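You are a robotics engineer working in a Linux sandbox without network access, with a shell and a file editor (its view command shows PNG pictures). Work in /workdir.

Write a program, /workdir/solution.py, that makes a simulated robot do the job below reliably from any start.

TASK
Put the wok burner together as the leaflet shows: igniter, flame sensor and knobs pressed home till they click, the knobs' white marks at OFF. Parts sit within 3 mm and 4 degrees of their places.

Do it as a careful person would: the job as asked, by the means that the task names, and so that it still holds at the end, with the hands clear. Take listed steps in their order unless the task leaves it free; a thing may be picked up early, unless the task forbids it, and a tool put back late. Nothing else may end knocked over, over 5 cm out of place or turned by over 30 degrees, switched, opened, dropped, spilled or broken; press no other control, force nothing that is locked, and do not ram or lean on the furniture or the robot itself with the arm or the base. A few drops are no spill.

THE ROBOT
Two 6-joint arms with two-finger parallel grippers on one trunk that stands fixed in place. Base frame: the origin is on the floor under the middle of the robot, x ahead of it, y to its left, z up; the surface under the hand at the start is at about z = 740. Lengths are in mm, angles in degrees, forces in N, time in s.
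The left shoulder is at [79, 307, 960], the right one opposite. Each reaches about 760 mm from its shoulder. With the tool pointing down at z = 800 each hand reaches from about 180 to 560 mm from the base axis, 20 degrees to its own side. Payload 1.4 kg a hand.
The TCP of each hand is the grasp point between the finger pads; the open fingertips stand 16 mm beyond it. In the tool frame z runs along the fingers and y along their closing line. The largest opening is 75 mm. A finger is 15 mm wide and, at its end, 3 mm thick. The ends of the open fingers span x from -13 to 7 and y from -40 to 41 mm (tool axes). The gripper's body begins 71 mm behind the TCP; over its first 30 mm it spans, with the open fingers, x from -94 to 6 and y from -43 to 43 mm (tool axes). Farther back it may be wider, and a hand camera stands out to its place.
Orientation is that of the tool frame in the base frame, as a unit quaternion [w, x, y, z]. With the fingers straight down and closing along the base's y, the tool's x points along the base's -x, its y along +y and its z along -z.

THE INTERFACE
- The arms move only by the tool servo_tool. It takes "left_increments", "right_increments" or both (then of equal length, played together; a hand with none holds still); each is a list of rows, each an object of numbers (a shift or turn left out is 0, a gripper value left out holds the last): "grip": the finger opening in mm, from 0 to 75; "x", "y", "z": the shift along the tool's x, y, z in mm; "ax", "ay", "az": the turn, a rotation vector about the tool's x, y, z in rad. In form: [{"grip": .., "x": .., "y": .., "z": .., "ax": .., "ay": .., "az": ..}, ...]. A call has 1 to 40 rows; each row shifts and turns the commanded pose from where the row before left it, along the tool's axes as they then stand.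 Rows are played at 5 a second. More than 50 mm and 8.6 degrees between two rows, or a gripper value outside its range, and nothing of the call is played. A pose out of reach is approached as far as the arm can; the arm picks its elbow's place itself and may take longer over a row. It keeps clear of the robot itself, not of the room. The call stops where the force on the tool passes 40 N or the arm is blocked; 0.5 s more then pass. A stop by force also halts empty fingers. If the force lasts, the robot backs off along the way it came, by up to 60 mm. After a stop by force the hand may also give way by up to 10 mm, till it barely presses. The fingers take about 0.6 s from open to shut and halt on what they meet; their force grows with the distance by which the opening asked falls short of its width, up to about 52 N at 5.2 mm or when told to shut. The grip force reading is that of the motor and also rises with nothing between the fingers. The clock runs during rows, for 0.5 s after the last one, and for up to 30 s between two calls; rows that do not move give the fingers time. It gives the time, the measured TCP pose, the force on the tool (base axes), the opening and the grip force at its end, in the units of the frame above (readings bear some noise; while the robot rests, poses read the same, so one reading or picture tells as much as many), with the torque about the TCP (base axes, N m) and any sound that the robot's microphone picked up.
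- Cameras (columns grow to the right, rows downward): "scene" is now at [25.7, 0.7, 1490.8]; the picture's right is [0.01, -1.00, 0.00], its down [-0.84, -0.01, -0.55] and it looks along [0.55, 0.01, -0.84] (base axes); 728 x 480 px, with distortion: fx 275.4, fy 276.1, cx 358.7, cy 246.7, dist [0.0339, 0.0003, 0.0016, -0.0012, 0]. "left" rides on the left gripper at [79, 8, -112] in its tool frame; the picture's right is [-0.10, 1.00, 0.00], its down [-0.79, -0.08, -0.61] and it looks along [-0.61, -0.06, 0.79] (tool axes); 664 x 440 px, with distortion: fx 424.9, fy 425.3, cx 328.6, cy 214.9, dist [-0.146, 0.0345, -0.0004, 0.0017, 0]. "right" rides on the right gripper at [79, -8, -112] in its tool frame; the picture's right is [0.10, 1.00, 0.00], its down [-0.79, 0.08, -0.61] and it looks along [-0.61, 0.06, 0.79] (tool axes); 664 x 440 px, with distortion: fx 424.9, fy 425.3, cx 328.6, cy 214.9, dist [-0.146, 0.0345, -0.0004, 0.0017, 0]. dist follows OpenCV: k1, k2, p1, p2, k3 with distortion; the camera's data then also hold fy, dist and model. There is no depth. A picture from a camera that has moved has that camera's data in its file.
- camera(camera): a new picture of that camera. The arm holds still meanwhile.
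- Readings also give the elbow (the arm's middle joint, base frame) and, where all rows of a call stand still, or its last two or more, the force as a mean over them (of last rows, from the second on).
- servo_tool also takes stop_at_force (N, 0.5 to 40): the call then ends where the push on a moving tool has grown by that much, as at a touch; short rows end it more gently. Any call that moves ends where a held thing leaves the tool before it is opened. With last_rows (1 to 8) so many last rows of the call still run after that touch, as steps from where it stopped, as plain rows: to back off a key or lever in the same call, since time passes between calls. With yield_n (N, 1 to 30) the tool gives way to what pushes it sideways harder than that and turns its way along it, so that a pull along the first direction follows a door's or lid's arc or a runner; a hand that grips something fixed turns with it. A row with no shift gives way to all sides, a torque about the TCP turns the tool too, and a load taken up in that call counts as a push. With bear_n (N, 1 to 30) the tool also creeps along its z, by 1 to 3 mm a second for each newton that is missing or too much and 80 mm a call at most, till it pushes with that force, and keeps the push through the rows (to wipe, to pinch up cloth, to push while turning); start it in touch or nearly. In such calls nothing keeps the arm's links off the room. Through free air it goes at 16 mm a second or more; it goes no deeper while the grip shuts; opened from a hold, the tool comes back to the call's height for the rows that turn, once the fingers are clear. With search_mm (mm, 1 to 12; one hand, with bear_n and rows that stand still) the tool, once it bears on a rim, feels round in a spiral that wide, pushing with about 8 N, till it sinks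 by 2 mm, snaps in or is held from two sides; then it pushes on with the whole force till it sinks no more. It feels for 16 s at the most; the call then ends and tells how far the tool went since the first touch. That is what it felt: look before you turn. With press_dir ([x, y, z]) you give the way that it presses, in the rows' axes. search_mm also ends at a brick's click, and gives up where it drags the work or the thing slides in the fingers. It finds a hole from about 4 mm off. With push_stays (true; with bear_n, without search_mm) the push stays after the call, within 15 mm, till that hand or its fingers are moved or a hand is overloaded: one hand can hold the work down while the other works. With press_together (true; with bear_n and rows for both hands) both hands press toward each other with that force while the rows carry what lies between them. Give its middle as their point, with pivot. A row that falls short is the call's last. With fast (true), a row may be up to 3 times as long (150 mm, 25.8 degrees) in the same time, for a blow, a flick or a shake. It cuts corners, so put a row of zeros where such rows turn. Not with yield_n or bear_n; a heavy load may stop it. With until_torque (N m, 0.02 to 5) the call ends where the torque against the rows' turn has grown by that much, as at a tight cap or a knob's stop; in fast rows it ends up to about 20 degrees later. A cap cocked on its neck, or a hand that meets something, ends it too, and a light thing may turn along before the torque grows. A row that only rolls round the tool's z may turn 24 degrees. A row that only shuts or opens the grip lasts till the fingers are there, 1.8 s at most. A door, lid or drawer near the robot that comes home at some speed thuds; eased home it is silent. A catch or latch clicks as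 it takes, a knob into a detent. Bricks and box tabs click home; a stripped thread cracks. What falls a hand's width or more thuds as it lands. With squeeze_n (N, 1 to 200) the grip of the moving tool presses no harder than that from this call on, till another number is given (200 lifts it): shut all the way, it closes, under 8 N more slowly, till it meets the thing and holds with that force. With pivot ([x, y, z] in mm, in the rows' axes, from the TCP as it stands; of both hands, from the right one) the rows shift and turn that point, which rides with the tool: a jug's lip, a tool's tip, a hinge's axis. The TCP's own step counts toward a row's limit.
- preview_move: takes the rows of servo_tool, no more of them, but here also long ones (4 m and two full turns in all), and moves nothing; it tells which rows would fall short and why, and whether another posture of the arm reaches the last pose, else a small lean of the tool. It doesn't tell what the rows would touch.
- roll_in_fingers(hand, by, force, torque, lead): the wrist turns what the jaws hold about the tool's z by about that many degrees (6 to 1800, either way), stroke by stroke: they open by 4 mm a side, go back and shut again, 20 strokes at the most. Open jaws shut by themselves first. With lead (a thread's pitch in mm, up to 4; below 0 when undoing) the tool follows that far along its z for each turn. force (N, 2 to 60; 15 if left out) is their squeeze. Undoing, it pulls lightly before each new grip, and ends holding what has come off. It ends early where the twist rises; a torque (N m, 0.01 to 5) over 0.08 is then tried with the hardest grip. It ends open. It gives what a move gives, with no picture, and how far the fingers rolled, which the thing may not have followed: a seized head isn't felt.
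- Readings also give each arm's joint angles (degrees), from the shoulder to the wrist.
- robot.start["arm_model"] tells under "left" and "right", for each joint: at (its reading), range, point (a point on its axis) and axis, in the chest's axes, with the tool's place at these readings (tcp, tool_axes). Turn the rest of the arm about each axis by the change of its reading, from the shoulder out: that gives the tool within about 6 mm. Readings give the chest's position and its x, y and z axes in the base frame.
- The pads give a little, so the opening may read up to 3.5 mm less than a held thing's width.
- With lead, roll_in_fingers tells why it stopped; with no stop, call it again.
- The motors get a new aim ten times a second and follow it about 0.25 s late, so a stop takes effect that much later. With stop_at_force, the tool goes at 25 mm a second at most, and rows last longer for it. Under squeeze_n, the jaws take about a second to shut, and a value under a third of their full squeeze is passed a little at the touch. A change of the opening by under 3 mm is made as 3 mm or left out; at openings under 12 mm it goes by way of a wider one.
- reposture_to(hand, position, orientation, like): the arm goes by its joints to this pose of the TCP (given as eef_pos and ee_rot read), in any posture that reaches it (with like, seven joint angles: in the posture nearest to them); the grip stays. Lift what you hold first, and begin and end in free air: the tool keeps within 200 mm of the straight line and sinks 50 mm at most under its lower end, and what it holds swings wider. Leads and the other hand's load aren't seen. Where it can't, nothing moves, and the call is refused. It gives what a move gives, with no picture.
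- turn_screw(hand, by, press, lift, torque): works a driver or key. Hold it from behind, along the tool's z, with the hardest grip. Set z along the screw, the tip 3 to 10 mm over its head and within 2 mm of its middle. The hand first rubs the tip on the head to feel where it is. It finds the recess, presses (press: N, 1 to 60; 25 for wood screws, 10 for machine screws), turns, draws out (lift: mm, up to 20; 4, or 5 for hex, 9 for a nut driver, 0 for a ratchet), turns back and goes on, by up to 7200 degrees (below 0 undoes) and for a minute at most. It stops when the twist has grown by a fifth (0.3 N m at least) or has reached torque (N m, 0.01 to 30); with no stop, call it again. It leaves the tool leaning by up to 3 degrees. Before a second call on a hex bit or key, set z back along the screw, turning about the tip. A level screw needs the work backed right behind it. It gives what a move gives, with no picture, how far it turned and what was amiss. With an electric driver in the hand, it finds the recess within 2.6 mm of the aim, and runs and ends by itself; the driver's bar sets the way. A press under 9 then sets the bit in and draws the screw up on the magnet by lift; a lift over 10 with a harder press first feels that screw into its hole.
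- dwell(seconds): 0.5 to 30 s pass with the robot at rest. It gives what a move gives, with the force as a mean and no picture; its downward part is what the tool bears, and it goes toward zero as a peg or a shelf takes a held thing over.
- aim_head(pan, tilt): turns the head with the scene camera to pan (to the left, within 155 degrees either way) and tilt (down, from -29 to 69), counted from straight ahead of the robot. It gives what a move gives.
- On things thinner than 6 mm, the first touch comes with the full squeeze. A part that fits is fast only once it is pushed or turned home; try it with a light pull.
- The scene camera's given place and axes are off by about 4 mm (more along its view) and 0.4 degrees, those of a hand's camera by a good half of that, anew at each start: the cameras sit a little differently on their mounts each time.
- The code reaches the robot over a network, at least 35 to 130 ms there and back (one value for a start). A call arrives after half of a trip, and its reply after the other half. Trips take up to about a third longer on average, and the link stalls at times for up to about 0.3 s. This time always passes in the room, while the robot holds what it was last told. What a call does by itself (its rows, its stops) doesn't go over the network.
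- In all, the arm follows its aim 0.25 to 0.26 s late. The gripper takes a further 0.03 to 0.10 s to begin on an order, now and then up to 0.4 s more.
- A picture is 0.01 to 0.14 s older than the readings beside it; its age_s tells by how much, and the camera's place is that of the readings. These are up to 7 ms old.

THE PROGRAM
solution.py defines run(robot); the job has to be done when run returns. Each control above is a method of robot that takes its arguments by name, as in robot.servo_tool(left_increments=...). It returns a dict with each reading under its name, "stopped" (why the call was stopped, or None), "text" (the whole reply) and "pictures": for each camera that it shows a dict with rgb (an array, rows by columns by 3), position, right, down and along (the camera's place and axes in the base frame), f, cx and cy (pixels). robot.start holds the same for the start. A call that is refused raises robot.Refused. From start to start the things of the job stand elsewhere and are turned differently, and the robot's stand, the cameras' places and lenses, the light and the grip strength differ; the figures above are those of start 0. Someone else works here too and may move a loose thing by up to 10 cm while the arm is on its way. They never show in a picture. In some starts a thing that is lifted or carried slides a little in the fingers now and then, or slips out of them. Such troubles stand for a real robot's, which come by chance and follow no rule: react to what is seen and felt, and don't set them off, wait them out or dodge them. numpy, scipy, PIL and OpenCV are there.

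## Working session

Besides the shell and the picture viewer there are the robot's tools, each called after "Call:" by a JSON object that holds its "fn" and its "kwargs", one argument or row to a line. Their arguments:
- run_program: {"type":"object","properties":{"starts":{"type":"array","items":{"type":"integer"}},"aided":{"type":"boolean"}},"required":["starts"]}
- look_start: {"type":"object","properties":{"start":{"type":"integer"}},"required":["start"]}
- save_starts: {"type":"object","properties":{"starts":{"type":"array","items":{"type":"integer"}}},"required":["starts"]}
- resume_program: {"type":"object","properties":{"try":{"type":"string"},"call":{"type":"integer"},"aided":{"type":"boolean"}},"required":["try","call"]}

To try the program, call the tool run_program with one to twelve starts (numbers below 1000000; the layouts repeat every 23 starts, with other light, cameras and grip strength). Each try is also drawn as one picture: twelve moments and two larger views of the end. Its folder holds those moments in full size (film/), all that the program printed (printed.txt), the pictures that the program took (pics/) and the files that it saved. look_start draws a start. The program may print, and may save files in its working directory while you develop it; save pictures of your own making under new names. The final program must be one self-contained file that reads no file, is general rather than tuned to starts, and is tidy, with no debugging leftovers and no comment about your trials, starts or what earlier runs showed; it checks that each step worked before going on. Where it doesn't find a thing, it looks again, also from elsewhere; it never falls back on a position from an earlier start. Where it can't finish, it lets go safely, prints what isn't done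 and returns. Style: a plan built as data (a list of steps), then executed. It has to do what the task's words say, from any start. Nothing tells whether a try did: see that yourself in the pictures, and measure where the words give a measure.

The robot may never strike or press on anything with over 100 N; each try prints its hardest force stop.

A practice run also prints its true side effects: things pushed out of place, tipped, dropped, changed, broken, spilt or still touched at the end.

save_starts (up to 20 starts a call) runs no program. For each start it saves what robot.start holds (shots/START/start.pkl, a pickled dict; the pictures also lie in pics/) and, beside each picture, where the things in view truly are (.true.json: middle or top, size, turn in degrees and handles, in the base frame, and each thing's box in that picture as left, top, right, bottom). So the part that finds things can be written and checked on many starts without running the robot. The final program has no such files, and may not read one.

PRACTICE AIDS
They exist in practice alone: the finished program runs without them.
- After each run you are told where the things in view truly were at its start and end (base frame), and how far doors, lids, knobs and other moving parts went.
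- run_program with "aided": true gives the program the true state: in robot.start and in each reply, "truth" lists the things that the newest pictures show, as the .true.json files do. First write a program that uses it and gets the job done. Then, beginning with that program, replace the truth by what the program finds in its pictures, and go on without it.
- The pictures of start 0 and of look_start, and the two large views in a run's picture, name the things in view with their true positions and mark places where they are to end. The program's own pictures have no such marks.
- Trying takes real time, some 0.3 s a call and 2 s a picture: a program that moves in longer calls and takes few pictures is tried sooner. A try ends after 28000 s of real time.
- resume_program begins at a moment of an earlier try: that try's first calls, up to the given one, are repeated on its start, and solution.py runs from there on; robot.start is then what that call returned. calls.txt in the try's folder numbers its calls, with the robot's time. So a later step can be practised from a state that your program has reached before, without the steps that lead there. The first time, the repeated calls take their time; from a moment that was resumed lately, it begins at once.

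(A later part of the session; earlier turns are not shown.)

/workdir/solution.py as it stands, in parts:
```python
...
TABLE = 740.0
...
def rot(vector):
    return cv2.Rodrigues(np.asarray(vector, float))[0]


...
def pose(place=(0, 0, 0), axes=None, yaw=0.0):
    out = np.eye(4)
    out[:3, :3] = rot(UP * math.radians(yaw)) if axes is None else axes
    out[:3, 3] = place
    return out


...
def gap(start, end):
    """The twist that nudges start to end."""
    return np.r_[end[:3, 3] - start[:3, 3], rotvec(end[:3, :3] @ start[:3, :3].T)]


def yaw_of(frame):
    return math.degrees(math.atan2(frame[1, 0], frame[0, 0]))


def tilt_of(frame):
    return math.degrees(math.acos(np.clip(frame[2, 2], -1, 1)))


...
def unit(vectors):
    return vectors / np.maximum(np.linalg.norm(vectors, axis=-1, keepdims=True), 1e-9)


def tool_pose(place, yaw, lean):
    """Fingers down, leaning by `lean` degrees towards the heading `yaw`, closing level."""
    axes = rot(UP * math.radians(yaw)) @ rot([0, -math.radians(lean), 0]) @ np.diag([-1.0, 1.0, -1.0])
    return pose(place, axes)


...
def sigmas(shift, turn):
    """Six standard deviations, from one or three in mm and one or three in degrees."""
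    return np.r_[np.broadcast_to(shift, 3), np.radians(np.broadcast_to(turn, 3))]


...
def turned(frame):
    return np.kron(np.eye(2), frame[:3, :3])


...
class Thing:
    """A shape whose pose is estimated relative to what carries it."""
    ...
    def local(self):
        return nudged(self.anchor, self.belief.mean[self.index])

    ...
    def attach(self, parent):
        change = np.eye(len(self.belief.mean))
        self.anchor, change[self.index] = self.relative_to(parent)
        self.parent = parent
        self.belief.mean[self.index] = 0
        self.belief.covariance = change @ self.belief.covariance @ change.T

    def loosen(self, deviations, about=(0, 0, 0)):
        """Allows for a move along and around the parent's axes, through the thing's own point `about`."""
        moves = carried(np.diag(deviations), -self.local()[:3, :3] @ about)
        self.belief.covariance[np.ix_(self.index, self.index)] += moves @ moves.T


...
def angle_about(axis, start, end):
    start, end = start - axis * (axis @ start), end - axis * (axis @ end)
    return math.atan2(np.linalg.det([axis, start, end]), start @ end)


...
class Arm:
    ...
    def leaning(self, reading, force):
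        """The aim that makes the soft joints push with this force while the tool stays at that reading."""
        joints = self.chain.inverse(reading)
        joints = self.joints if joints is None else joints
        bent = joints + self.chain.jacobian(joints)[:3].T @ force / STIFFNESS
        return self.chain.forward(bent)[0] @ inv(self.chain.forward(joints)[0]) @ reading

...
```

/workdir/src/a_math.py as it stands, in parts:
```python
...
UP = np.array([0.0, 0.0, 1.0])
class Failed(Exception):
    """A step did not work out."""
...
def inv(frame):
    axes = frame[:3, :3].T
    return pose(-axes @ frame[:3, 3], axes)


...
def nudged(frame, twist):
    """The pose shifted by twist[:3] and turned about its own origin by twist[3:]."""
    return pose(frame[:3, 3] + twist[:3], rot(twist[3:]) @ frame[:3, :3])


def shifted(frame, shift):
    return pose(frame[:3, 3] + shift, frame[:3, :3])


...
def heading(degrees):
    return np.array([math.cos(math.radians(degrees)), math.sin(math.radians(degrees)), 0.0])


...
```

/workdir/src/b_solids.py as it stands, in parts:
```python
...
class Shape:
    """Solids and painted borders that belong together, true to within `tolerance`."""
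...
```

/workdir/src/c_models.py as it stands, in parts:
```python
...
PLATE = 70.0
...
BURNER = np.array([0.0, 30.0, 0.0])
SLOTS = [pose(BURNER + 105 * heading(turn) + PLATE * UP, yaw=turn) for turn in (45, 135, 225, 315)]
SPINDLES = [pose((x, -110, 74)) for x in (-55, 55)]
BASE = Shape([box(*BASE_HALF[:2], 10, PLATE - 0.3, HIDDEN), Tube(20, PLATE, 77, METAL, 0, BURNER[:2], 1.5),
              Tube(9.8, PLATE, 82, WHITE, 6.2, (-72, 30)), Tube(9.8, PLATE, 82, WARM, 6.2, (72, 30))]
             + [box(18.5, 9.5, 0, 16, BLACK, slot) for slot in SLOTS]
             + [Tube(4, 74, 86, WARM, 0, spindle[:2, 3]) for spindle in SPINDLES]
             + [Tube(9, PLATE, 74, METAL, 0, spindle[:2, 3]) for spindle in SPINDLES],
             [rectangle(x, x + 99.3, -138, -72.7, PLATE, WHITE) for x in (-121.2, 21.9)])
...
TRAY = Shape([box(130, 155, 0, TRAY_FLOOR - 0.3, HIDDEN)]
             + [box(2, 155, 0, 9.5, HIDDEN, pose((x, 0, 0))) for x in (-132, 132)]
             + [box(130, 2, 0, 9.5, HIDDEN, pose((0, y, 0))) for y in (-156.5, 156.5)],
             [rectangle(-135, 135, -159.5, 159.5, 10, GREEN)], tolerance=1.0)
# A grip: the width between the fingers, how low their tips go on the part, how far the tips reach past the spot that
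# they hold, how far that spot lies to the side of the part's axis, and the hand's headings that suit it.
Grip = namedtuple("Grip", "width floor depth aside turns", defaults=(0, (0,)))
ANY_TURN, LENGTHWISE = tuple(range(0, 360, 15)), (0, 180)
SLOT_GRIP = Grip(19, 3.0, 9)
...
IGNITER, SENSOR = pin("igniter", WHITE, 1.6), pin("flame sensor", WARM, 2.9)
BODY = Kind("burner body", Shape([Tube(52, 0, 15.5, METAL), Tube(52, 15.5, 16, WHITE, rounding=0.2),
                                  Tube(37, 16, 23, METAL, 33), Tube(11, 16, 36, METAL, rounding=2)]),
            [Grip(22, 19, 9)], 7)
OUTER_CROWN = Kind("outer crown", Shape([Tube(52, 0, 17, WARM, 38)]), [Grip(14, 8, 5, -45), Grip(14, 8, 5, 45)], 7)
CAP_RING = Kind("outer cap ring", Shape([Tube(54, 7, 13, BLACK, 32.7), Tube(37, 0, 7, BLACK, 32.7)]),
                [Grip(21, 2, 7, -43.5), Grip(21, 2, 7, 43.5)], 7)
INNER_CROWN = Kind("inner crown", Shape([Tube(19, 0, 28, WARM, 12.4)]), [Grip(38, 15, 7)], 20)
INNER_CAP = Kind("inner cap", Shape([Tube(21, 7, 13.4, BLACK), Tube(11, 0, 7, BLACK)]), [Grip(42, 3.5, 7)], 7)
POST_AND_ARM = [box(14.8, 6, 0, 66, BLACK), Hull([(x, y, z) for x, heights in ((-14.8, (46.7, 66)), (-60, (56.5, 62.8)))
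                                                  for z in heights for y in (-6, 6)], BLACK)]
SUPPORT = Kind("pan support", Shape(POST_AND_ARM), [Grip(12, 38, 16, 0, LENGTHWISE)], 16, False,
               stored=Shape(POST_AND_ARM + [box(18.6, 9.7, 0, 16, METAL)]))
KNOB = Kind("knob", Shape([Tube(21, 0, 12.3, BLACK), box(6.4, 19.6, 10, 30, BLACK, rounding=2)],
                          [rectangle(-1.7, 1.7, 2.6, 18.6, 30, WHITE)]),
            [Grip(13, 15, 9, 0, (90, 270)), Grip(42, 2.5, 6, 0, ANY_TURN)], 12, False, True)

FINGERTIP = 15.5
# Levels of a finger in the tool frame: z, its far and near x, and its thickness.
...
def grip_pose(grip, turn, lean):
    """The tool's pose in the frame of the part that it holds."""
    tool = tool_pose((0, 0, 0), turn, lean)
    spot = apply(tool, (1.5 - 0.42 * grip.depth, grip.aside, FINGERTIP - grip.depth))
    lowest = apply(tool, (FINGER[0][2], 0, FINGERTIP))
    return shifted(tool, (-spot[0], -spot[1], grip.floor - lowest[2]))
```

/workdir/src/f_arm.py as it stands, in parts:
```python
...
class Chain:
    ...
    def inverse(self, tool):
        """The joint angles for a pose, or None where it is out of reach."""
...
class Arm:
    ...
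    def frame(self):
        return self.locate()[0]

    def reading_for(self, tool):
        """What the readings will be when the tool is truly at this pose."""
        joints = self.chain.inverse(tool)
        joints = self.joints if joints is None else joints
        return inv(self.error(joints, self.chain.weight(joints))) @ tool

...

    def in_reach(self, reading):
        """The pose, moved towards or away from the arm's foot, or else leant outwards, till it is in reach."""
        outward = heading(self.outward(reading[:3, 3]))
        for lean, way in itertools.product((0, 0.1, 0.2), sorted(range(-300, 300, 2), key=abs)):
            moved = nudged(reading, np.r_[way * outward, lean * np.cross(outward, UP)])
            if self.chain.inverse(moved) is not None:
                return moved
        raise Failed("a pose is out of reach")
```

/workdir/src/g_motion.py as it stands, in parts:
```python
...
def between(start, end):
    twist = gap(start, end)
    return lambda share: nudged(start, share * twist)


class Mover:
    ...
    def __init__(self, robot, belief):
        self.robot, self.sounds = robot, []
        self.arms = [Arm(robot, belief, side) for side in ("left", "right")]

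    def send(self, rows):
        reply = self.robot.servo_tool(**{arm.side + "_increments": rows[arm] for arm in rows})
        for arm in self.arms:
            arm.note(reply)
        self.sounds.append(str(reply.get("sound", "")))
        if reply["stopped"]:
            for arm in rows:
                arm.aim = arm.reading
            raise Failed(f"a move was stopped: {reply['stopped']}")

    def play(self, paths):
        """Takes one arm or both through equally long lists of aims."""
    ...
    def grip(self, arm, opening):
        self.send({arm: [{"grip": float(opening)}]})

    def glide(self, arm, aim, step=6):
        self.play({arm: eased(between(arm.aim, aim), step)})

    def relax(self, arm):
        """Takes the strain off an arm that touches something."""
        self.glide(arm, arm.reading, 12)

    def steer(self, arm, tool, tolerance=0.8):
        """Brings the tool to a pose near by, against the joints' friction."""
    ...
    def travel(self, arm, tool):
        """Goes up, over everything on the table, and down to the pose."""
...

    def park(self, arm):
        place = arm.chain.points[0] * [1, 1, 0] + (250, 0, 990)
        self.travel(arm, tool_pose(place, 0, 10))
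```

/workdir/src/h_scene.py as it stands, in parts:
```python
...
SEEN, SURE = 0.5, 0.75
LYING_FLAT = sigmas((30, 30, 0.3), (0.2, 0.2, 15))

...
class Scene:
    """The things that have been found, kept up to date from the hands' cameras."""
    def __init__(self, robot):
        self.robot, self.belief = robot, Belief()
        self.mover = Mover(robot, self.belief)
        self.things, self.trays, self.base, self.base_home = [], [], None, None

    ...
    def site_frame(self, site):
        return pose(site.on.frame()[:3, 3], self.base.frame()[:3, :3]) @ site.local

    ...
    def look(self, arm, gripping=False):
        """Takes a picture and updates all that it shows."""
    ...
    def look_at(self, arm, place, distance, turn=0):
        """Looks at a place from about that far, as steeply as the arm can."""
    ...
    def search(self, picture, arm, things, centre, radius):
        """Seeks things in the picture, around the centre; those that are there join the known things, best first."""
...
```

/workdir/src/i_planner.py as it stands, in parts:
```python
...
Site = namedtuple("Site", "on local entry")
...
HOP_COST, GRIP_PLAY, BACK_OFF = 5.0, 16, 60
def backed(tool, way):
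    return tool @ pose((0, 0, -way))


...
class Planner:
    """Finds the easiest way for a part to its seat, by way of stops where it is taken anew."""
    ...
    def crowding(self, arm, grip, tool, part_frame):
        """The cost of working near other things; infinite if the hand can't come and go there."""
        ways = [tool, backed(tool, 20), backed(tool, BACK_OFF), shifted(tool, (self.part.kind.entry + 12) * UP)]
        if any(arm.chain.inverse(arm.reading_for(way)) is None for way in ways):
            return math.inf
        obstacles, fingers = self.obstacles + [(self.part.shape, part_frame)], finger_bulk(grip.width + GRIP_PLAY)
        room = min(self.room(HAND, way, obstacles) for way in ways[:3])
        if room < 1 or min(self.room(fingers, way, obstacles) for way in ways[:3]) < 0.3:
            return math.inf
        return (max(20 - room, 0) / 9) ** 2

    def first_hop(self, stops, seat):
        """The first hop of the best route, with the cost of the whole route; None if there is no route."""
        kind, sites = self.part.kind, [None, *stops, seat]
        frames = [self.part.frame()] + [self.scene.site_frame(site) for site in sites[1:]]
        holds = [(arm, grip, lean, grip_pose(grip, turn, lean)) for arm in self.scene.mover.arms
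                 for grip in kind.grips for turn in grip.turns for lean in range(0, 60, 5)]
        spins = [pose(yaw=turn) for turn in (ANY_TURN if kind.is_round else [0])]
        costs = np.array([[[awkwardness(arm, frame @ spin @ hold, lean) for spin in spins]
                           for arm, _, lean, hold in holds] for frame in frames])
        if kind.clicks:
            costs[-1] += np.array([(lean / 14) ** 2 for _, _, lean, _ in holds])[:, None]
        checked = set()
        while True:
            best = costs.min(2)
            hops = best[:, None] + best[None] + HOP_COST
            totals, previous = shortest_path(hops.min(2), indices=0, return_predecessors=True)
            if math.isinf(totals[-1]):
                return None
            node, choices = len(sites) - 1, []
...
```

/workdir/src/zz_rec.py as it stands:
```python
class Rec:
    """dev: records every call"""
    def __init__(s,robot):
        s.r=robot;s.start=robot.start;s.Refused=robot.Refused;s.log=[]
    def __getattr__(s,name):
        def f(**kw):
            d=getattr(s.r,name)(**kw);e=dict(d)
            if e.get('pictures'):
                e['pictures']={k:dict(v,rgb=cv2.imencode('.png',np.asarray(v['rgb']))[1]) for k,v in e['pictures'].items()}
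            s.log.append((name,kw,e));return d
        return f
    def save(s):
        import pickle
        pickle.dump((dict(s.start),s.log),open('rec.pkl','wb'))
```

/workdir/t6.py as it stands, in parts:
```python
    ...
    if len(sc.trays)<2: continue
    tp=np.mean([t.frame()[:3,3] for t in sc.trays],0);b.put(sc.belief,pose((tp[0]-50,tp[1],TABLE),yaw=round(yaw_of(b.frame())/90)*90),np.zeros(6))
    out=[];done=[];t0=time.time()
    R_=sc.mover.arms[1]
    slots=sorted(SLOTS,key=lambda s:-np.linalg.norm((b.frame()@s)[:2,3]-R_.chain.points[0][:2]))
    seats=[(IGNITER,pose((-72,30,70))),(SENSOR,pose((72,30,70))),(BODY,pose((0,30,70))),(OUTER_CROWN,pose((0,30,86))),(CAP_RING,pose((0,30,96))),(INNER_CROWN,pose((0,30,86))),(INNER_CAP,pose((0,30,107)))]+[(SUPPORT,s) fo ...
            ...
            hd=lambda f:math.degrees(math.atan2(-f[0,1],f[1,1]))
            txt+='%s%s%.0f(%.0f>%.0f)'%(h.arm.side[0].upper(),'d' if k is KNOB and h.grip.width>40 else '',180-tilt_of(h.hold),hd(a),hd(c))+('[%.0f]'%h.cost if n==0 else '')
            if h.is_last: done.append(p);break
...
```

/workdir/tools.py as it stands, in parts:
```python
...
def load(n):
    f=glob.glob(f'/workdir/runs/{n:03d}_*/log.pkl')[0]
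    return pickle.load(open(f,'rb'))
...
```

View /workdir/tmp/a.png

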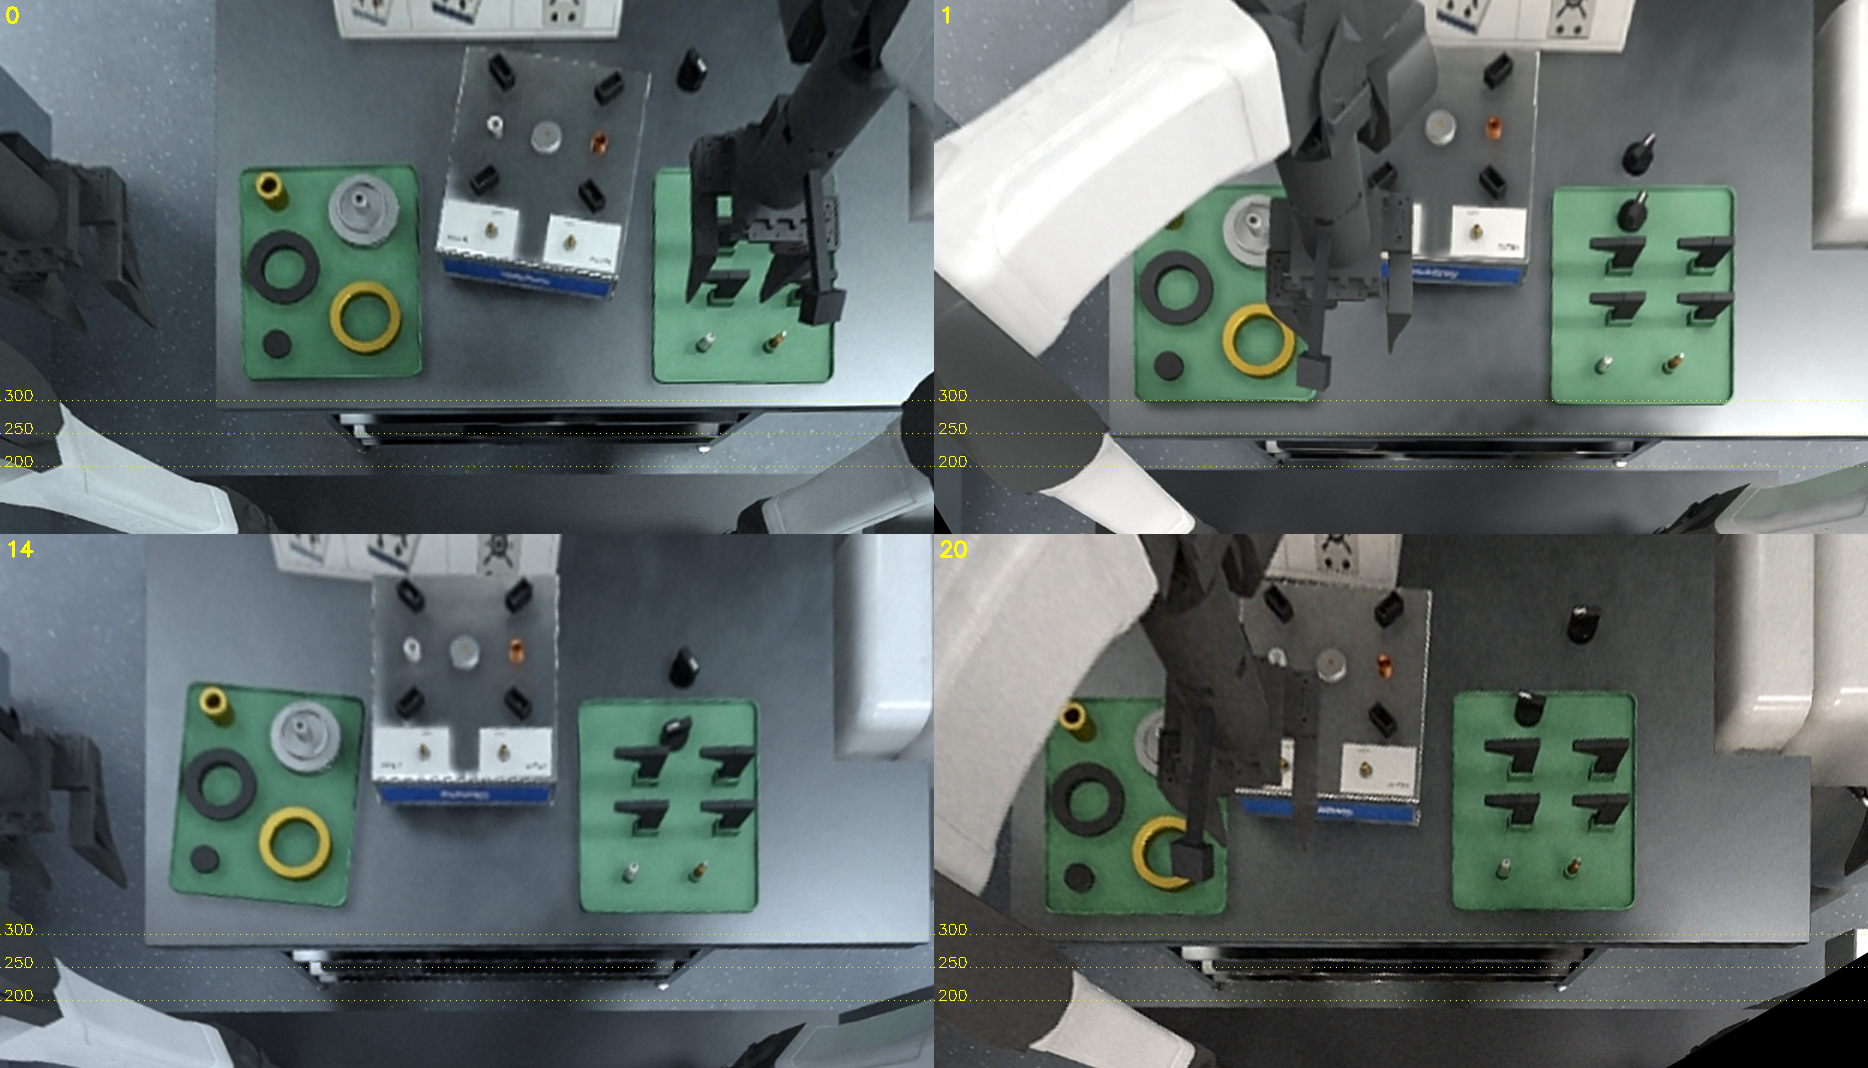

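```bash
cd /workdir
python - <<'E'
p='src/c_models.py';s=open(p).read()
s=s.replace('''# they hold, how far that spot lies to the side of the part's axis, and the hand's headings that suit it.
Grip = namedtuple("Grip", "width floor depth aside turns", defaults=(0, (0,)))''','''# they hold, where that spot lies on the part, and the hand's headings that suit it.
Grip = namedtuple("Grip", "width floor depth spot turns", defaults=((0, 0), (0,)))''')
s=s.replace("[Grip(14, 8, 5, -45), Grip(14, 8, 5, 45)]","[Grip(14, 8, 5, (0, y)) for y in (-45, 45)]")
s=s.replace("[Grip(21, 2, 7, -43.5), Grip(21, 2, 7, 43.5)]","[Grip(21, 2, 7, (0, y)) for y in (-43.5, 43.5)]")
s=s.replace('''[Grip(12, 38, 16, 0, LENGTHWISE)], 16, False,
               stored''','''
               [Grip(12, 38, 16, (0, 0), LENGTHWISE), Grip(12, 43, 14, (-20, 0), LENGTHWISE)], 16, False,
               stored''').replace("Shape(POST_AND_ARM), \n","Shape(POST_AND_ARM),\n")
s=s.replace("[Grip(13, 15, 9, 0, (90, 270)), Grip(42, 2.5, 6, 0, ANY_TURN)], 12, False, True)","""[Grip(13, 15, 9, (0, 0), (90, 270)), Grip(39, 17, 5, (0, 0), LENGTHWISE),
             Grip(42, 2.5, 6, (0, 0), ANY_TURN)], 12, False, True)""")
s=s.replace("grip.depth, grip.aside, FINGERTIP","grip.depth, 0, FINGERTIP")
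s=s.replace("(-spot[0], -spot[1], grip.floor - lowest[2])","(*(grip.spot - spot[:2]), grip.floor - lowest[2])")
open(p,'w').write(s)
p='src/f_arm.py';s=open(p).read()
s=s.rstrip('\n')+'''

    def nearest(self, tool):
        """The true pose that the tool can take instead of one that may be out of reach."""
        reading = self.reading_for(tool)
        return tool @ inv(reading) @ self.in_reach(reading)


'''
open(p,'w').write(s)
p='src/i_planner.py';s=open(p).read()
s=s.replace('''        ways = [tool, backed(tool, 20), backed(tool, BACK_OFF), shifted(tool, (self.part.kind.entry + 12) * UP)]
        if any(arm.chain.inverse(arm.reading_for(way)) is None for way in ways):
            return math.inf
''','''        if any(arm.chain.inverse(arm.reading_for(shifted(tool, rise * UP))) is None
               for rise in (0, self.part.kind.entry + 6)):
            return math.inf
        ways = [arm.nearest(backed(tool, way)) for way in (0, 20, BACK_OFF)]
''').replace("in ways[:3]","in ways").replace("range(0, 60, 5)","range(-15, 60, 5)")
open(p,'w').write(s)
s=open('t6.py').read()
s=s.replace("tp[0]-50","tp[0]-60").replace("slots=sorted(SLOTS,key=lambda s:-np.linalg.norm((b.frame()@s)[:2,3]-R_.chain.points[0][:2]))","slots=sorted(SLOTS,key=lambda s:-(b.frame()@s)[:2,3]@[2,1])")
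s=s.replace("'d' if k is KNOB and h.grip.width>40 else ''","' bd'[k.grips.index(h.grip)].strip() if not k.is_round else ''")
open('t6.py','w').write(s)
E
cat > pl.sh <<'E'
(timeout 570 python t6.py 0 2 4 6 8 10 12 14 16 18 20 22 > tmp/o1.txt & timeout 570 python t6.py 1 3 5 7 9 11 13 15 17 19 21 > tmp/o2.txt; wait); sort -n tmp/o1.txt tmp/o2.txt | grep -v only| sed -E 's/ (burdy|outwn|outng|innwn|innap|igner|flaor):[^ ]*//g; s/panrt://g; s/knoob:/k:/g'
E
bash pl.sh
```

```text
0 [428. -46.] 9s Rb25(-91>45)[8] R15(-91>-45)[8] Rb15(-91>135)[9] Rb10(89>45)[7] k:NONE k:NONE
1 [387.   5.] 12s Rb25(-90>45)[8] Rb15(-90>-45)[8] Rb15(-90>135)[9] Rb5(90>45)[7] k:Rd10(16>45)[6] k:Rd25(1>45)[10]Traceback (most recent call last):
  File "/workdir/t6.py", line 39, in <module>
    hs=[(Planner(sc,p).first_hop(stops,seat),p) for p in parts];hs=[h for h in hs if h[0]]
         ~~~~~~~~~~~~~~~~~~~~~~~^^^^^^^^^^^^
  File "/workdir/src/i_planner.py", line 73, in first_hop
    costs[node, k, spin] += self.crowding(arm, grip, frames[node] @ spins[spin] @ hold, frames[node])
                            ~~~~~~~~~~~~~^^^^^^^^^^^^^^^^^^^^^^^^^^^^^^^^^^^^^^^^^^^^^^^^^^^^^^^^^^^^
  File "/workdir/src/i_planner.py", line 39, in crowding
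    ways = [arm.nearest(backed(tool, way)) for way in (0, 20, BACK_OFF)]
            ~~~~~~~~~~~^^^^^^^^^^^^^^^^^^^
  File "/workdir/src/f_arm.py", line 141, in nearest
    return tool @ inv(reading) @ self.in_reach(reading)
                                 ~~~~~~~~~~~~~^^^^^^^^^
  File "/workdir/src/f_arm.py", line 136, in in_reach
    raise Failed("a pose is out of reach")
off.Failed: a pose is out of reach
Traceback (most recent call last):
  File "/workdir/t6.py", line 39, in <module>
    hs=[(Planner(sc,p).first_hop(stops,seat),p) for p in parts];hs=[h for h in hs if h[0]]
         ~~~~~~~~~~~~~~~~~~~~~~~^^^^^^^^^^^^
  File "/workdir/src/i_planner.py", line 73, in first_hop
    costs[node, k, spin] += self.crowding(arm, grip, frames[node] @ spins[spin] @ hold, frames[node])
                            ~~~~~~~~~~~~~^^^^^^^^^^^^^^^^^^^^^^^^^^^^^^^^^^^^^^^^^^^^^^^^^^^^^^^^^^^^
  File "/workdir/src/i_planner.py", line 39, in crowding
    ways = [arm.nearest(backed(tool, way)) for way in (0, 20, BACK_OFF)]
            ~~~~~~~~~~~^^^^^^^^^^^^^^^^^^^
  File "/workdir/src/f_arm.py", line 141, in nearest
    return tool @ inv(reading) @ self.in_reach(reading)
                                 ~~~~~~~~~~~~~^^^^^^^^^
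  File "/workdir/src/f_arm.py", line 136, in in_reach
    raise Failed("a pose is out of reach")
off.Failed: a pose is out of reach
```

```bash
cd /workdir && python - <<'E'
p='src/f_arm.py';s=open(p).read()
old=s[s.index('    def in_reach'):]
s=s.replace(old,'''    def in_reach(self, reading):
        """The pose, moved towards or away from the arm's foot, or else turned a little, till it is in reach."""
        outward = heading(self.outward(reading[:3, 3]))
        turns = [0 * UP] + [size * axis for size in (0.1, 0.25) for axis in (np.cross(outward, UP), UP, -UP)]
        for turn, way in itertools.product(turns, sorted(range(-300, 300, 2), key=abs)):
            moved = nudged(reading, np.r_[way * outward, turn])
            if self.chain.inverse(moved) is not None:
                return moved
        raise Failed("a pose is out of reach")

    def nearest(self, tool):
        """The pose or one close to it that the tool can truly take; None if there is none."""
        outward = heading(self.outward(tool[:3, 3]))
        near = (shifted(tool, way * outward) for way in (0, -3, 3, -6, -10, -15, -20))
        return next((moved for moved in near if self.chain.inverse(self.reading_for(moved)) is not None), None)


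''')
open(p,'w').write(s)
p='src/i_planner.py';s=open(p).read()
old=s[s.index('        if any(arm.chain.inverse(arm.reading_for'):s.index('        obstacles, fingers')]
s=s.replace(old,'''        ways = [arm.nearest(backed(tool, way)) for way in (0, 20, BACK_OFF)]
        ends = [arm.chain.inverse(arm.reading_for(shifted(tool, rise * UP))) for rise in (0, self.part.kind.entry + 6)]
        if any(way is None for way in ways + ends):
            return math.inf
''')
open(p,'w').write(s)
E
bash pl.sh
```

```text
0 [428. -46.] 9s Rb25(-91>45)[8] R15(-91>-45)[8] Rb15(-91>135)[9] Rb10(89>45)[7] k:NONE k:NONE
1 [387.   5.] 12s Rb25(-90>45)[8] Rb15(-90>-45)[8] Rb15(-90>135)[9] Rb5(90>45)[7] k:Rd10(16>45)[6] k:Rd25(1>45)[10]
2 [434.   6.] 17s Rb35(-90>45)[10] Rb30(-90>-45)[11] Rb5(90>45)[16]L5(45>-45) Rb10(90>45)[7] k:Rd25(-17>60)[10] k:Rd40(-1>60)[14]Ld5(-45>-45)
3 [438.   6.] 22s Rb35(-91>45)[10] R35(-91>-45)[12] Rb15(89>45)[16]L5(45>-45) Rb10(89>45)[7] k:Rd20(-30>60)[14]L10(-120>-0) k:Rd40(1>45)[14]Ld5(-45>-45)
4 [435.  50.] 22s Rb30(-90>45)[9] Rb20(-90>-45)[9] Rb10(90>-45)[10] Rb15(90>45)[7] k:Rd30(-3>45)[15]Ld10(-90>-0) k:Rd45(-0>30)[21]Lb0(-90>-0)
5 [433.  56.] 23s Rb40(-88>45)[13] Rb15(92>45)[15]Lb25(-135>-45) Rb15(92>45)[14]L15(45>-45) Rb15(92>45)[7] k:Rd20(-2>60)[13]Ld5(-75>45) k:Rb40(18>30)[16]Lb5(30>-90)
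6 [426. 106.] 18s Lb30(-89>45)[11] Rb15(91>45)[14]Lb15(-135>-45) Rb15(91>45)[15]L15(45>-45) Rb15(91>45)[7] k:Rb20(-39>90)[8] k:Rd45(-0>45)[18]L10(-60>-0)
7 [431.  48.] 18s Rb35(-90>45)[11] Rb15(90>45)[15]Lb25(-135>-45) Rb15(90>45)[14]Lb15(45>-45) Rb15(90>45)[7] k:Rb25(-40>90)[10] k:Rd40(8>-0)[16]Lb5(30>-90)
8 [388. 104.] 10s Lb25(-90>45)[9] Rb10(90>45)[14]Lb15(-135>-45) Rb15(90>45)[15]L10(45>-45) Rb5(90>45)[7] k:Rd10(8>60)[6] k:-
9 [438.  52.] 19s Rb40(-90>45)[13] NONE Rb15(90>45)[14]L15(45>-45) Rb15(90>45)[7] k:Rd25(33>-15)[10] k:R40(3>120)[16]L10(-60>-0)
10 [440.  54.] 17s Rb40(-90>45)[13] NONE Rb15(90>45)[14]L15(45>-45) Rb15(90>45)[7] k:Rd15(-49>150)[12] k:Rd20(-46>135)[12]
11 [386. 104.] 20s Lb25(-87>45)[8] Rb10(93>45)[14]Lb15(-135>-45) Rb15(93>45)[14]Lb15(45>-45) Rb15(93>45)[7] k:Rd15(-2>-0)[8] k:Rd30(35>15)[14]Lb5(30>-90)
12 [435.   0.] 13s Rb30(-90>45)[10] R30(-90>-45)[11] R10(90>-45)[10] Rb15(90>45)[7] k:Rd25(14>90)[14]L10(-60>-0) k:-
13 [394.   0.] 13s Rb25(-90>45)[8] Rb15(-90>-45)[8] Rb15(-90>135)[9] Rb15(90>45)[7] k:Rd15(1>-0)[7] k:Rd0(-114>105)[9]
14 [446.  49.] 21s Rb40(-90>45)[13] NONE Rb10(90>45)[14]Lb10(45>-45) Rb15(90>45)[7] k:Rd15(64>-45)[11] k:Rd40(-16>45)[16]L10(-90>-0)
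15 [437.   6.] 17s Rb35(-90>45)[10] Rb35(-90>-45)[11] Rb5(90>45)[16]L5(45>-45) Rb10(90>45)[7] k:Rd25(29>-45)[12] k:Rd40(17>15)[14]Ld5(-45>-45)
16 [436.  49.] 19s Rb40(-90>45)[13] Rb15(90>45)[17]L30(-135>-45) Rb15(90>45)[14]Lb15(45>-45) Rb15(90>45)[7] k:Rd20(30>30)[8] k:Rd40(1>-0)[16]Lb5(30>-90)
17 [435. 100.] 17s Rb15(90>45)[14]Lb15(-135>45) Rb15(90>45)[16]Lb25(-135>-45) Rb15(90>45)[14]Lb15(45>-45) Rb15(90>45)[7] k:Rb25(-54>90)[12] k:Rd45(3>15)[16]Ld5(-45>-45)
18 [440. 101.] 21s L35(-88>45)[11] Rb10(92>45)[16]Lb25(-135>-45) Rb15(92>45)[14]Lb15(45>-45) Rb15(92>45)[7] k:Rd20(-23>60)[13]Ld5(-75>45) k:Rd50(14>-0)[23]Lb5(30>-90)
19 [433. 101.] 22s Lb35(-90>45)[14] Rb10(90>45)[16]Lb25(-135>-45) Rb15(90>45)[14]Lb15(45>-45) Rb15(90>45)[7] k:R25(16>120)[13]L10(-60>-0) k:Rd40(9>-0)[16]Ld10(-0>-60)
20 [431. 148.] 19s Lb25(-90>45)[8] Lb50(-90>-45)[14] R15(90>45)[14]Lb15(45>-45) R15(90>45)[7] k:Rd30(18>30)[14]Lb0(-0>-90) k:Rb55(7>30)[22]Lb5(30>-90)
21 [430. 102.] 17s Lb35(-92>45)[14] Rb10(88>45)[15]Lb15(-135>-45) Rb15(88>45)[14]Lb15(45>-45) Rb15(88>45)[7] k:Rd20(-4>30)[8] k:Rd40(21>-0)[15]Ld5(-45>-45)
22 [442.  51.] 13s Rb40(-90>45)[14] Rb15(90>45)[14]Lb15(-135>-45) R15(90>45)[14]Lb15(45>-45) Rb15(90>45)[7] k:Rd20(20>60)[8] k:Rb25(19>-0)[11]
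```

```bash
cd /workdir && python - <<'E'
p='src/g_motion.py';s=open(p).read()
s=s.replace('''        self.robot, self.sounds = robot, []
''','''        self.robot, self.clicks, self.parked = robot, 0, set()
''')
s=s.replace('''        self.sounds.append(str(reply.get("sound", "")))
''','''        self.clicks += "click" in reply["text"].lower()
        self.parked -= set(rows)
''')
old=s[s.index('    def park'):]
s=s.replace(old,'''    def park(self, arm):
        if arm not in self.parked:
            foot = arm.chain.points[0]
            self.travel(arm, tool_pose((foot[0] + 220, 1.42 * foot[1], TABLE + 250), 20 * np.sign(foot[1]), 15))
            self.parked.add(arm)

    def make_way_for(self, arm):
        for other in self.arms:
            if other is not arm:
                self.park(other)


''')
open(p,'w').write(s)
p='src/h_scene.py';s=open(p).read()
s=s.replace("self.things, self.trays, self.base, self.base_home = [], [], None, None","""self.things, self.trays, self.base = [], [], Thing(self.belief, BASE)
        self.parts = [Thing(self.belief, seat.kind.stored or seat.kind.shape, seat.kind) for seat in SEATS]""")
s=s.rstrip('\n')+'''

    def seek(self, wanted, place, distance, turn=0):
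        """Looks at a place with the nearer hand, and searches there for those of the things that are not known."""
        middle = np.mean([tray.frame()[1, 3] for tray in self.trays]) if len(self.trays) == 2 else 0
        arm = self.mover.arms[int(place[1] < middle)]
        self.mover.make_way_for(arm)
        if arm.opening > 2:
            self.mover.grip(arm, 0)
        picture = self.look_at(arm, np.array([*place[:2], TABLE]), distance, turn)
        self.search(picture, arm, [thing for thing in wanted if thing not in self.things],
                    np.array([*place[:2], 0]), 0.5 * distance)

    def find_large(self, thing, near):
        for shift in ((0, 0), (0, 110), (0, -110), (90, 0), (-90, 0)):
            self.seek([thing], np.add(near, shift), 480)
            if thing in self.things:
                return
        raise Failed("the base or a tray is nowhere to be seen")

    def tray_views(self, tray, views):
        return [(tray.frame()[:2, 3] + (x, y), 370, turn) for x, y, turn in views]

    def survey(self):
        """Finds the trays, the base, and the parts that are in plain view."""
        for arm in self.mover.arms:
            tray = Thing(self.belief, TRAY)
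            self.find_large(tray, arm.chain.points[0][:2] + (420, 40))
            self.trays.append(tray)
            for view in self.tray_views(tray, FIRST_VIEWS):
                self.seek(self.parts, *view)
        self.find_large(self.base, np.mean([tray.frame()[:2, 3] for tray in self.trays], axis=0) + (140, 0))

    def find(self, parts):
        """Gives those of the parts whose place is known; looks where they last were, and all around, for at least one."""
        views = [(part.frame()[:2, 3] + (0, y), 330, turn) for part in parts if part.parent
                 for y, turn in ((0, 0), (60, -25), (-60, 25))]
        for more in (LATER_VIEWS[:3], FIRST_VIEWS + LATER_VIEWS[3:]):
            views += [view for tray in self.trays[::-1] for view in self.tray_views(tray, more)]
        for view in views:
            if any(part in self.things for part in parts):
                break
            self.seek(self.parts, *view)
        known = [part for part in parts if part in self.things]
        if not known:
            raise Failed(f"the {parts[0].kind.name} is nowhere to be seen")
        return known


'''
s=s.replace('''LYING_FLAT = sigmas''','''# Where to look, from a tray's middle, and how far the hand is turned.
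FIRST_VIEWS = [(-70, 0, 0), (80, 70, -20), (80, -70, 20)]
LATER_VIEWS = [(220, 70, -15), (220, -70, 15), (-110, 0, 0), (0, 170, 0), (0, -170, 0), (300, 0, 0)]
LYING_FLAT = sigmas''')
open(p,'w').write(s)
p='src/c_models.py';s=open(p).read()
s=s.replace('''FINGERTIP = 15.5''','''# A seat: the kind of part that belongs there, the kind that it rests on (None for the base), and its pose from there.
Seat = namedtuple("Seat", "kind on local")
SEATS = ([Seat(IGNITER, None, pose((-72, 30, PLATE))), Seat(SENSOR, None, pose((72, 30, PLATE))),
          Seat(BODY, None, pose(BURNER + PLATE * UP)), Seat(OUTER_CROWN, BODY, pose(16 * UP)),
          Seat(CAP_RING, OUTER_CROWN, pose(10 * UP)), Seat(INNER_CROWN, BODY, pose(16 * UP)),
          Seat(INNER_CAP, INNER_CROWN, pose(21 * UP))]
         + [Seat(SUPPORT, None, slot) for slot in SLOTS] + [Seat(KNOB, None, spindle) for spindle in SPINDLES])
BETWEEN_SPINDLES = [pose((0, -110, PLATE), yaw=turn) for turn in range(0, 360, 30)]

FINGERTIP = 15.5''')
open(p,'w').write(s)
p='src/i_planner.py';s=open(p).read()
s=s.replace('''        if kind.clicks:
''','''        costs += np.array([1.0 * bool(site and not site.entry) for site in sites])[:, None, None]
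        if kind.clicks:
''')
open(p,'w').write(s)
E
cat > src/j_hands.py <<'E'
# ---------------------------------------------------------------- handling

SLIDING_FORCE, PRESS_FORCES = 10.0, (8, 14, 20, 26, 32)


class Hands:
    """Takes, puts and presses things."""

    def __init__(self, scene):
        self.scene, self.mover = scene, scene.mover

    def reach_round(self, arm, thing, hold, grip):
        """Brings the open fingers to where they hold the thing, looking on the way."""
        self.mover.grip(arm, grip.width + GRIP_PLAY)
        self.mover.travel(arm, backed(thing.frame() @ hold, BACK_OFF))
        for way, tolerance in ((20, 2.0), (0, 0.8)):
            self.scene.look(arm)
            if (thing.score or 0) < SEEN:
                self.scene.things.remove(thing)
                raise Failed("it is not where it was")
            tool = backed(thing.frame() @ hold, way)
            self.mover.steer(arm, tool if arm.nearest(tool) is None else arm.nearest(tool), tolerance)

    def pinch(self, arm, grip):
        self.mover.grip(arm, 0)
        if not grip.width - 4.5 < arm.opening < grip.width + 2:
            raise Failed("the fingers did not close on it squarely")

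    def take(self, part, hop):
        arm, scene = hop.arm, self.scene
        self.mover.make_way_for(arm)
        self.reach_round(arm, part, hop.hold, hop.grip)
        self.pinch(arm, hop.grip)
        if part.shape is part.kind.stored:
            holder = Thing(scene.belief, Shape(part.shape.solids[-1:]))
            holder.put(scene.belief, part.frame(), np.zeros(6))
            scene.things.append(holder)
            part.shape = part.kind.shape
        part.loosen(sigmas((0.7, 0.7, 0.2), (0.7, 0.7, 2 * (not part.is_round))))
        scene.look(arm, gripping=True)
        part.attach(arm)
        arm.load = part

    def misplacement(self, part, site):
        """The part's pose from the site."""
        return inv(self.scene.site_frame(site)) @ part.frame()

    def check_load(self, arm):
        self.scene.look(arm)
        if arm.opening < 4:
            raise Failed("it has slipped out of the fingers")

    def hover(self, part, hop, rise, tolerance):
        """Steers the held part to just above where it enters the site."""
        self.mover.steer(hop.arm, self.tool_over(part, hop, hop.site.entry + rise), tolerance)

    def tool_over(self, part, hop, height):
        return shifted(self.scene.site_frame(hop.site) @ hop.spin, height * UP) @ inv(part.local())

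    def sink(self, part, hop, rest):
        """Lowers the held part into the site, stirring a little where it stays more than `rest` too high."""
        arm = hop.arm
        bottom = shifted(arm.aim, -(self.misplacement(part, hop.site)[2, 3] + 2) * UP)
        self.mover.glide(arm, bottom, 3)
        for radius in (1.5, 3, 4.5, 6):
            if self.misplacement(part, hop.site)[2, 3] < rest:
                break
            pushed = arm.leaning(bottom, -(1 + radius / 2) * UP)
            self.mover.play({arm: [shifted(pushed, radius * heading(turn)) for turn in range(0, 450, 45)] + [pushed]})
        self.check_load(arm)
        return self.misplacement(part, hop.site)[2, 3] < rest + 1

    def press(self, part, hop):
        """Presses harder and harder till the part clicks."""
        arm, clicks = hop.arm, self.mover.clicks
        tool = arm.reading_for(self.tool_over(part, hop, -1))
        for force in PRESS_FORCES:
            self.mover.glide(arm, arm.leaning(tool, -force * UP), 8)
            if self.mover.clicks > clicks:
                break
        self.mover.relax(arm)
        return self.mover.clicks > clicks

    def put(self, part, hop):
        """Carries the held part to the site and sets it in."""
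        arm, rest = hop.arm, 5 if part.kind.clicks and hop.site.entry else 1.5
        if np.linalg.norm(self.misplacement(part, hop.site)[:3, 3]) > rest + 1:
            self.mover.glide(arm, shifted(arm.aim, (part.kind.entry + 10) * UP), 5)
            self.mover.travel(arm, self.tool_over(part, hop, hop.site.entry + 30))
            for _ in range(3):
                for rise, tolerance in ((9, 1.5), (3, 0.6)):
                    self.check_load(arm)
                    self.hover(part, hop, rise, tolerance)
                if self.sink(part, hop, rest):
                    break
                self.mover.glide(arm, shifted(arm.reading, (hop.site.entry + 12) * UP), 5)
            else:
                raise Failed("it does not go in")
        return self.press(part, hop) if part.kind.clicks and hop.is_last else hop.is_last

    def release(self, arm):
        """Lets go of what the hand holds, and backs away from it."""
        self.mover.relax(arm)
        part, arm.load = arm.load, None
        if part:
            part.attach(self.scene.base)
            part.loosen(sigmas(1.0, (1.5, 1.5, 1.5 * (not part.is_round))))
        self.mover.grip(arm, min(arm.opening + GRIP_PLAY, 75))
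        self.mover.glide(arm, arm.in_reach(backed(arm.reading, 20)), 6)
        self.mover.glide(arm, arm.in_reach(backed(arm.aim, BACK_OFF - 20)), 15)
        self.scene.look(arm)

    def slide_base(self, goal):
        """Takes the base by its two near slots, one in each hand, and slides it over the table."""
        base, arms = self.scene.base, self.mover.arms
        slots = sorted(sorted(SLOTS, key=lambda slot: (goal @ slot)[0, 3])[:2], key=lambda slot: -(goal @ slot)[1, 3])
        holds = [slot @ grip_pose(SLOT_GRIP, 180, 45) for slot in slots]
        for arm, hold in zip(arms, holds):
            self.reach_round(arm, base, hold, SLOT_GRIP)
            self.pinch(arm, SLOT_GRIP)
        start = base.frame()
        holds = [inv(start) @ arm.frame() for arm in arms]
        course, legs = between(start, goal), 2 + int(np.linalg.norm(gap(start, goal)[:3]) / 45)
        forces = [SLIDING_FORCE * unit(gap(start, goal)[:3]) for _ in arms]
        for share in [*np.linspace(0, 1, legs)[1:], 1]:
            tools = [course(share) @ hold for hold in holds]
            aims = [arm.leaning(arm.reading_for(tool), force) for arm, tool, force in zip(arms, tools, forces)]
            self.mover.play({arm: [between(arm.aim, arm.in_reach(aim))(k / 12) for k in range(1, 13)]
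                             for arm, aim in zip(arms, aims)})
            forces = [(force + 0.25 * gap(arm.frame(), tool)[:3] * [1, 1, 0]).clip(-20, 20)
                      for arm, tool, force in zip(arms, tools, forces)]
        self.mover.play({arm: [between(arm.aim, arm.reading)(k / 8) for k in range(1, 9)] for arm in arms})
        felt, held = np.array([arm.frame()[:3, 3] for arm in arms]), np.array([hold[:3, 3] for hold in holds])
        turn = rot(UP * angle_about(UP, held[1] - held[0], felt[1] - felt[0]))
        place = felt.mean(0) - turn @ held.mean(0)
        base.put(self.scene.belief, pose((*place[:2], TABLE), turn), sigmas((3, 3, 0.3), (0.2, 0.2, 2)))
        for arm in arms:
            self.mover.grip(arm, SLOT_GRIP.width + GRIP_PLAY)
        for arm in arms:
            self.release(arm)


E
cat > src/k_job.py <<'E'
# ---------------------------------------------------------------- the job

Step = namedtuple("Step", "name action arguments", defaults=((),))


class Job:
    def __init__(self, robot):
        self.scene = Scene(robot)
        self.mover, self.hands = self.scene.mover, Hands(self.scene)
        self.free_seats, self.fitted, self.base_home = list(SEATS), [], None

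    def survey(self):
        self.scene.survey()
        self.base_home = self.scene.base.frame()

    def move_base(self, goal):
        for _ in range(3):
            for arm in self.mover.arms:
                self.mover.park(arm)
            self.hands.slide_base(goal)
            off = gap(self.scene.base.frame(), goal)
            if math.hypot(*off[:2]) < 15 and abs(off[5]) < 0.08:
                return
        raise Failed("the base does not come along")

    def draw_base_near(self):
        """The burner is out of reach where it stands, so the base is drawn in between the trays."""
        x, y = np.mean([tray.frame()[:2, 3] for tray in self.scene.trays], axis=0)
        self.move_base(pose((x - 60, y, TABLE), yaw=90 * round(yaw_of(self.base_home) / 90)))

    def put_base_back(self):
        self.move_base(self.base_home)

    def site_of(self, seat):
        on = next((part for part, _ in self.fitted if part.kind is seat.on), self.scene.base)
        return Site(on, seat.local, seat.kind.entry)

    def is_seated(self, part, site):
        off = self.hands.misplacement(part, site)
        return np.linalg.norm(off[:3, 3]) < 2.5 and tilt_of(off) < 3 and (part.is_round or abs(yaw_of(off)) < 3)

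    def choose(self, seat, parts):
        """The part that is easiest to bring to the seat, and its first hop."""
        kind, site = seat.kind, self.site_of(seat)
        stops = [self.site_of(other) for other in self.free_seats if other.kind is kind is SUPPORT and other is not seat]
        stops += [Site(self.scene.base, local, 0) for local in BETWEEN_SPINDLES if not kind.is_round]
        stops += [site] * kind.clicks
        options = [(part, Planner(self.scene, part).first_hop(stops, site)) for part in self.scene.find(parts)]
        options = [(part, hop) for part, hop in options if hop]
        if not options:
            raise Failed("it is out of reach")
        return min(options, key=lambda option: option[1].cost)

    def fit(self, kind):
        """Brings a part of this kind to the farthest of its free seats."""
        seat = max((seat for seat in self.free_seats if seat.kind is kind),
                   key=lambda seat: self.scene.site_frame(self.site_of(seat))[:2, 3] @ [2, 1])
        parts = [part for part in self.scene.parts if part.kind is kind and all(part is not done for done, _ in self.fitted)]
        for _ in range(6):
            part, hop = self.choose(seat, parts)
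            try:
                self.hands.take(part, hop)
                is_home = self.hands.put(part, hop)
            except Failed as trouble:
                print(f"{kind.name}: {trouble}")
                is_home = False
            self.hands.release(hop.arm)
            if is_home and self.is_seated(part, hop.site):
                part.put(self.scene.base, part.local(), sigmas(0.4, 0.2))
                self.fitted.append((part, seat))
                self.free_seats = [other for other in self.free_seats if other is not seat]
                return
            parts = [part] if part in self.scene.things else parts
        raise Failed("it does not come to sit in its place")

    def clear_hands(self):
        for arm in self.mover.arms:
            self.mover.park(arm)


def build_plan(job):
    return [Step("find the base and the parts", job.survey),
            Step("draw the base near", job.draw_base_near),
            *(Step(f"fit the {seat.kind.name}", job.fit, (seat.kind,)) for seat in SEATS),
            Step("put the base back", job.put_base_back),
            Step("clear the hands", job.clear_hands)]


def run(robot):
    plan = build_plan(Job(robot))
    for number, step in enumerate(plan):
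        try:
            step.action(*step.arguments)
        except Failed as trouble:
            print(f"Could not {step.name}: {trouble}. Not done:", ", ".join(later.name for later in plan[number:]))
            return
E
cat > dev.py <<'E'

# ======== dev wrappers
import time, traceback
np.set_printoptions(suppress=True,linewidth=200,precision=1)
DEV={}
def nm(t): return t.kind.name[:3]+t.kind.name[-2:] if t.kind else 'base' if t.shape is BASE else 'tray' if t.shape is TRAY else 'hold'
def off_txt(f): return '%s tilt %.1f yaw %.1f'%(f[:3,3].round(1),tilt_of(f),yaw_of(f))
def wrapm(cls,name,after=None,before=None):
    o=getattr(cls,name)
    def f(s,*a,**k):
        if before: before(s,*a,**k)
        r=o(s,*a,**k)
        if after: after(s,r,*a,**k)
        return r
    setattr(cls,name,f)
def P(*a): print('%3d %4.0f'%(len(DEV['rec'].log),DEV['rec'].t),*a,flush=True)
def _look(s,r,arm,gripping=False):
    P('   look',arm.side[0],'f%.2f'%(arm.fingers.score or 0),' '.join('%s%.2f'%(nm(t),t.score) for t in s.things if t.score is not None))
    if DEV.get('on_look'): DEV['on_look'](s,arm,r)
wrapm(Scene,'look',_look)
wrapm(Scene,'search',lambda s,r,pic,arm,things,*a:P('   found',[(nm(t),t.frame()[:3,3].round().tolist(),round(t.score,2)) for t in things if t in s.things]))
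wrapm(Mover,'steer',lambda s,r,arm,tool,tol=0:P('   steer err',gap(arm.frame(),tool)*[1,1,1,57,57,57],'lag',gap(arm.reading,arm.aim)[:3]))
wrapm(Hands,'take',before=lambda s,p,h:P('TAKE',nm(p),p.frame()[:3,3].round(),h.arm.side,'w',h.grip.width,'lean %.0f'%(180-tilt_of(h.hold)),'last' if h.is_last else 'stop',h.site.local[:3,3].round(),'cost %.0f'%h.cost),
      after=lambda s,r,p,h:P('  held: opening %.1f'%h.arm.opening,'vs plan',off_txt(h.hold@p.local())))
wrapm(Hands,'check_load',lambda s,r,arm:P('   load',arm.load.local()[:3,3],'open %.1f'%arm.opening,'off',off_txt(s.misplacement(arm.load,DEV['hop'].site))))
wrapm(Hands,'put',before=lambda s,p,h:DEV.update(hop=h,part=p),after=lambda s,r,p,h:P('  put ->',r,off_txt(s.misplacement(p,h.site))))
wrapm(Hands,'sink',lambda s,r,p,h,rest:P('  sink ->',r))
wrapm(Hands,'release',lambda s,r,arm:DEV.get('part') and P('  released',off_txt(s.misplacement(DEV['part'],DEV['hop'].site))))
wrapm(Hands,'slide_base',before=lambda s,g:(DEV.pop('part',0),P('SLIDE',off_txt(s.scene.base.frame()),'to',off_txt(g))),after=lambda s,r,g:P('  slid',off_txt(s.scene.base.frame())))
def _send(s,r,rows):
    d=DEV['rec'].log[-1][2] if not DEV.get('replay') else DEV['rec'].last
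    snd=[l for l in d['text'].split('\n') if 'sound' in l.lower() or 'click' in l.lower() or 'thud' in l.lower()]
    if snd: P('   SOUND',snd)
    f=sys._getframe(3).f_code.co_name,sys._getframe(4).f_code.co_name
    if {'sink','press','slide_base'}&set(f) and 'steer' not in f and 'travel' not in f:
        for arm in rows: P('    ',f[1] if f[0]=='glide' else f[0],arm.side[0],'lag',gap(arm.reading,arm.aim)[:3],'F',np.array(d[arm.side+'_wrist_force']),'off' if arm.load else '',off_txt(DEV['job'].hands.misplacement(arm.load,DEV['hop'].site)) if arm.load else arm.reading[:3,3])
import sys
wrapm(Mover,'send',_send)
wrapm(Job,'__init__',lambda s,r,robot:DEV.update(job=s))
_run=run
def run(robot):
    rec=DEV['rec']=robot if DEV.get('replay') else Rec(robot)
    try: _run(rec)
    except Exception: traceback.print_exc(file=sys.stdout)
    P('END',[nm(p) for p,_ in DEV['job'].fitted])
    if not DEV.get('replay'): rec.save()
E
python - <<'E'
p='/workdir/src/zz_rec.py';s=open(p).read()
s=s.replace("s.log=[]","s.log=[];s.t=0").replace("e=dict(d)\n","e=dict(d);s.t=d.get('time_s',s.t)\n")
open(p,'w').write(s)
E
cat > mk.sh <<'E'
cat src/[a-y]_*.py src/zz_rec.py dev.py > solution.py; python -m pyflakes solution.py 2>/dev/null | head; python -c "exec(open('solution.py').read())"
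E
bash mk.sh
```

```text
(no output)
```

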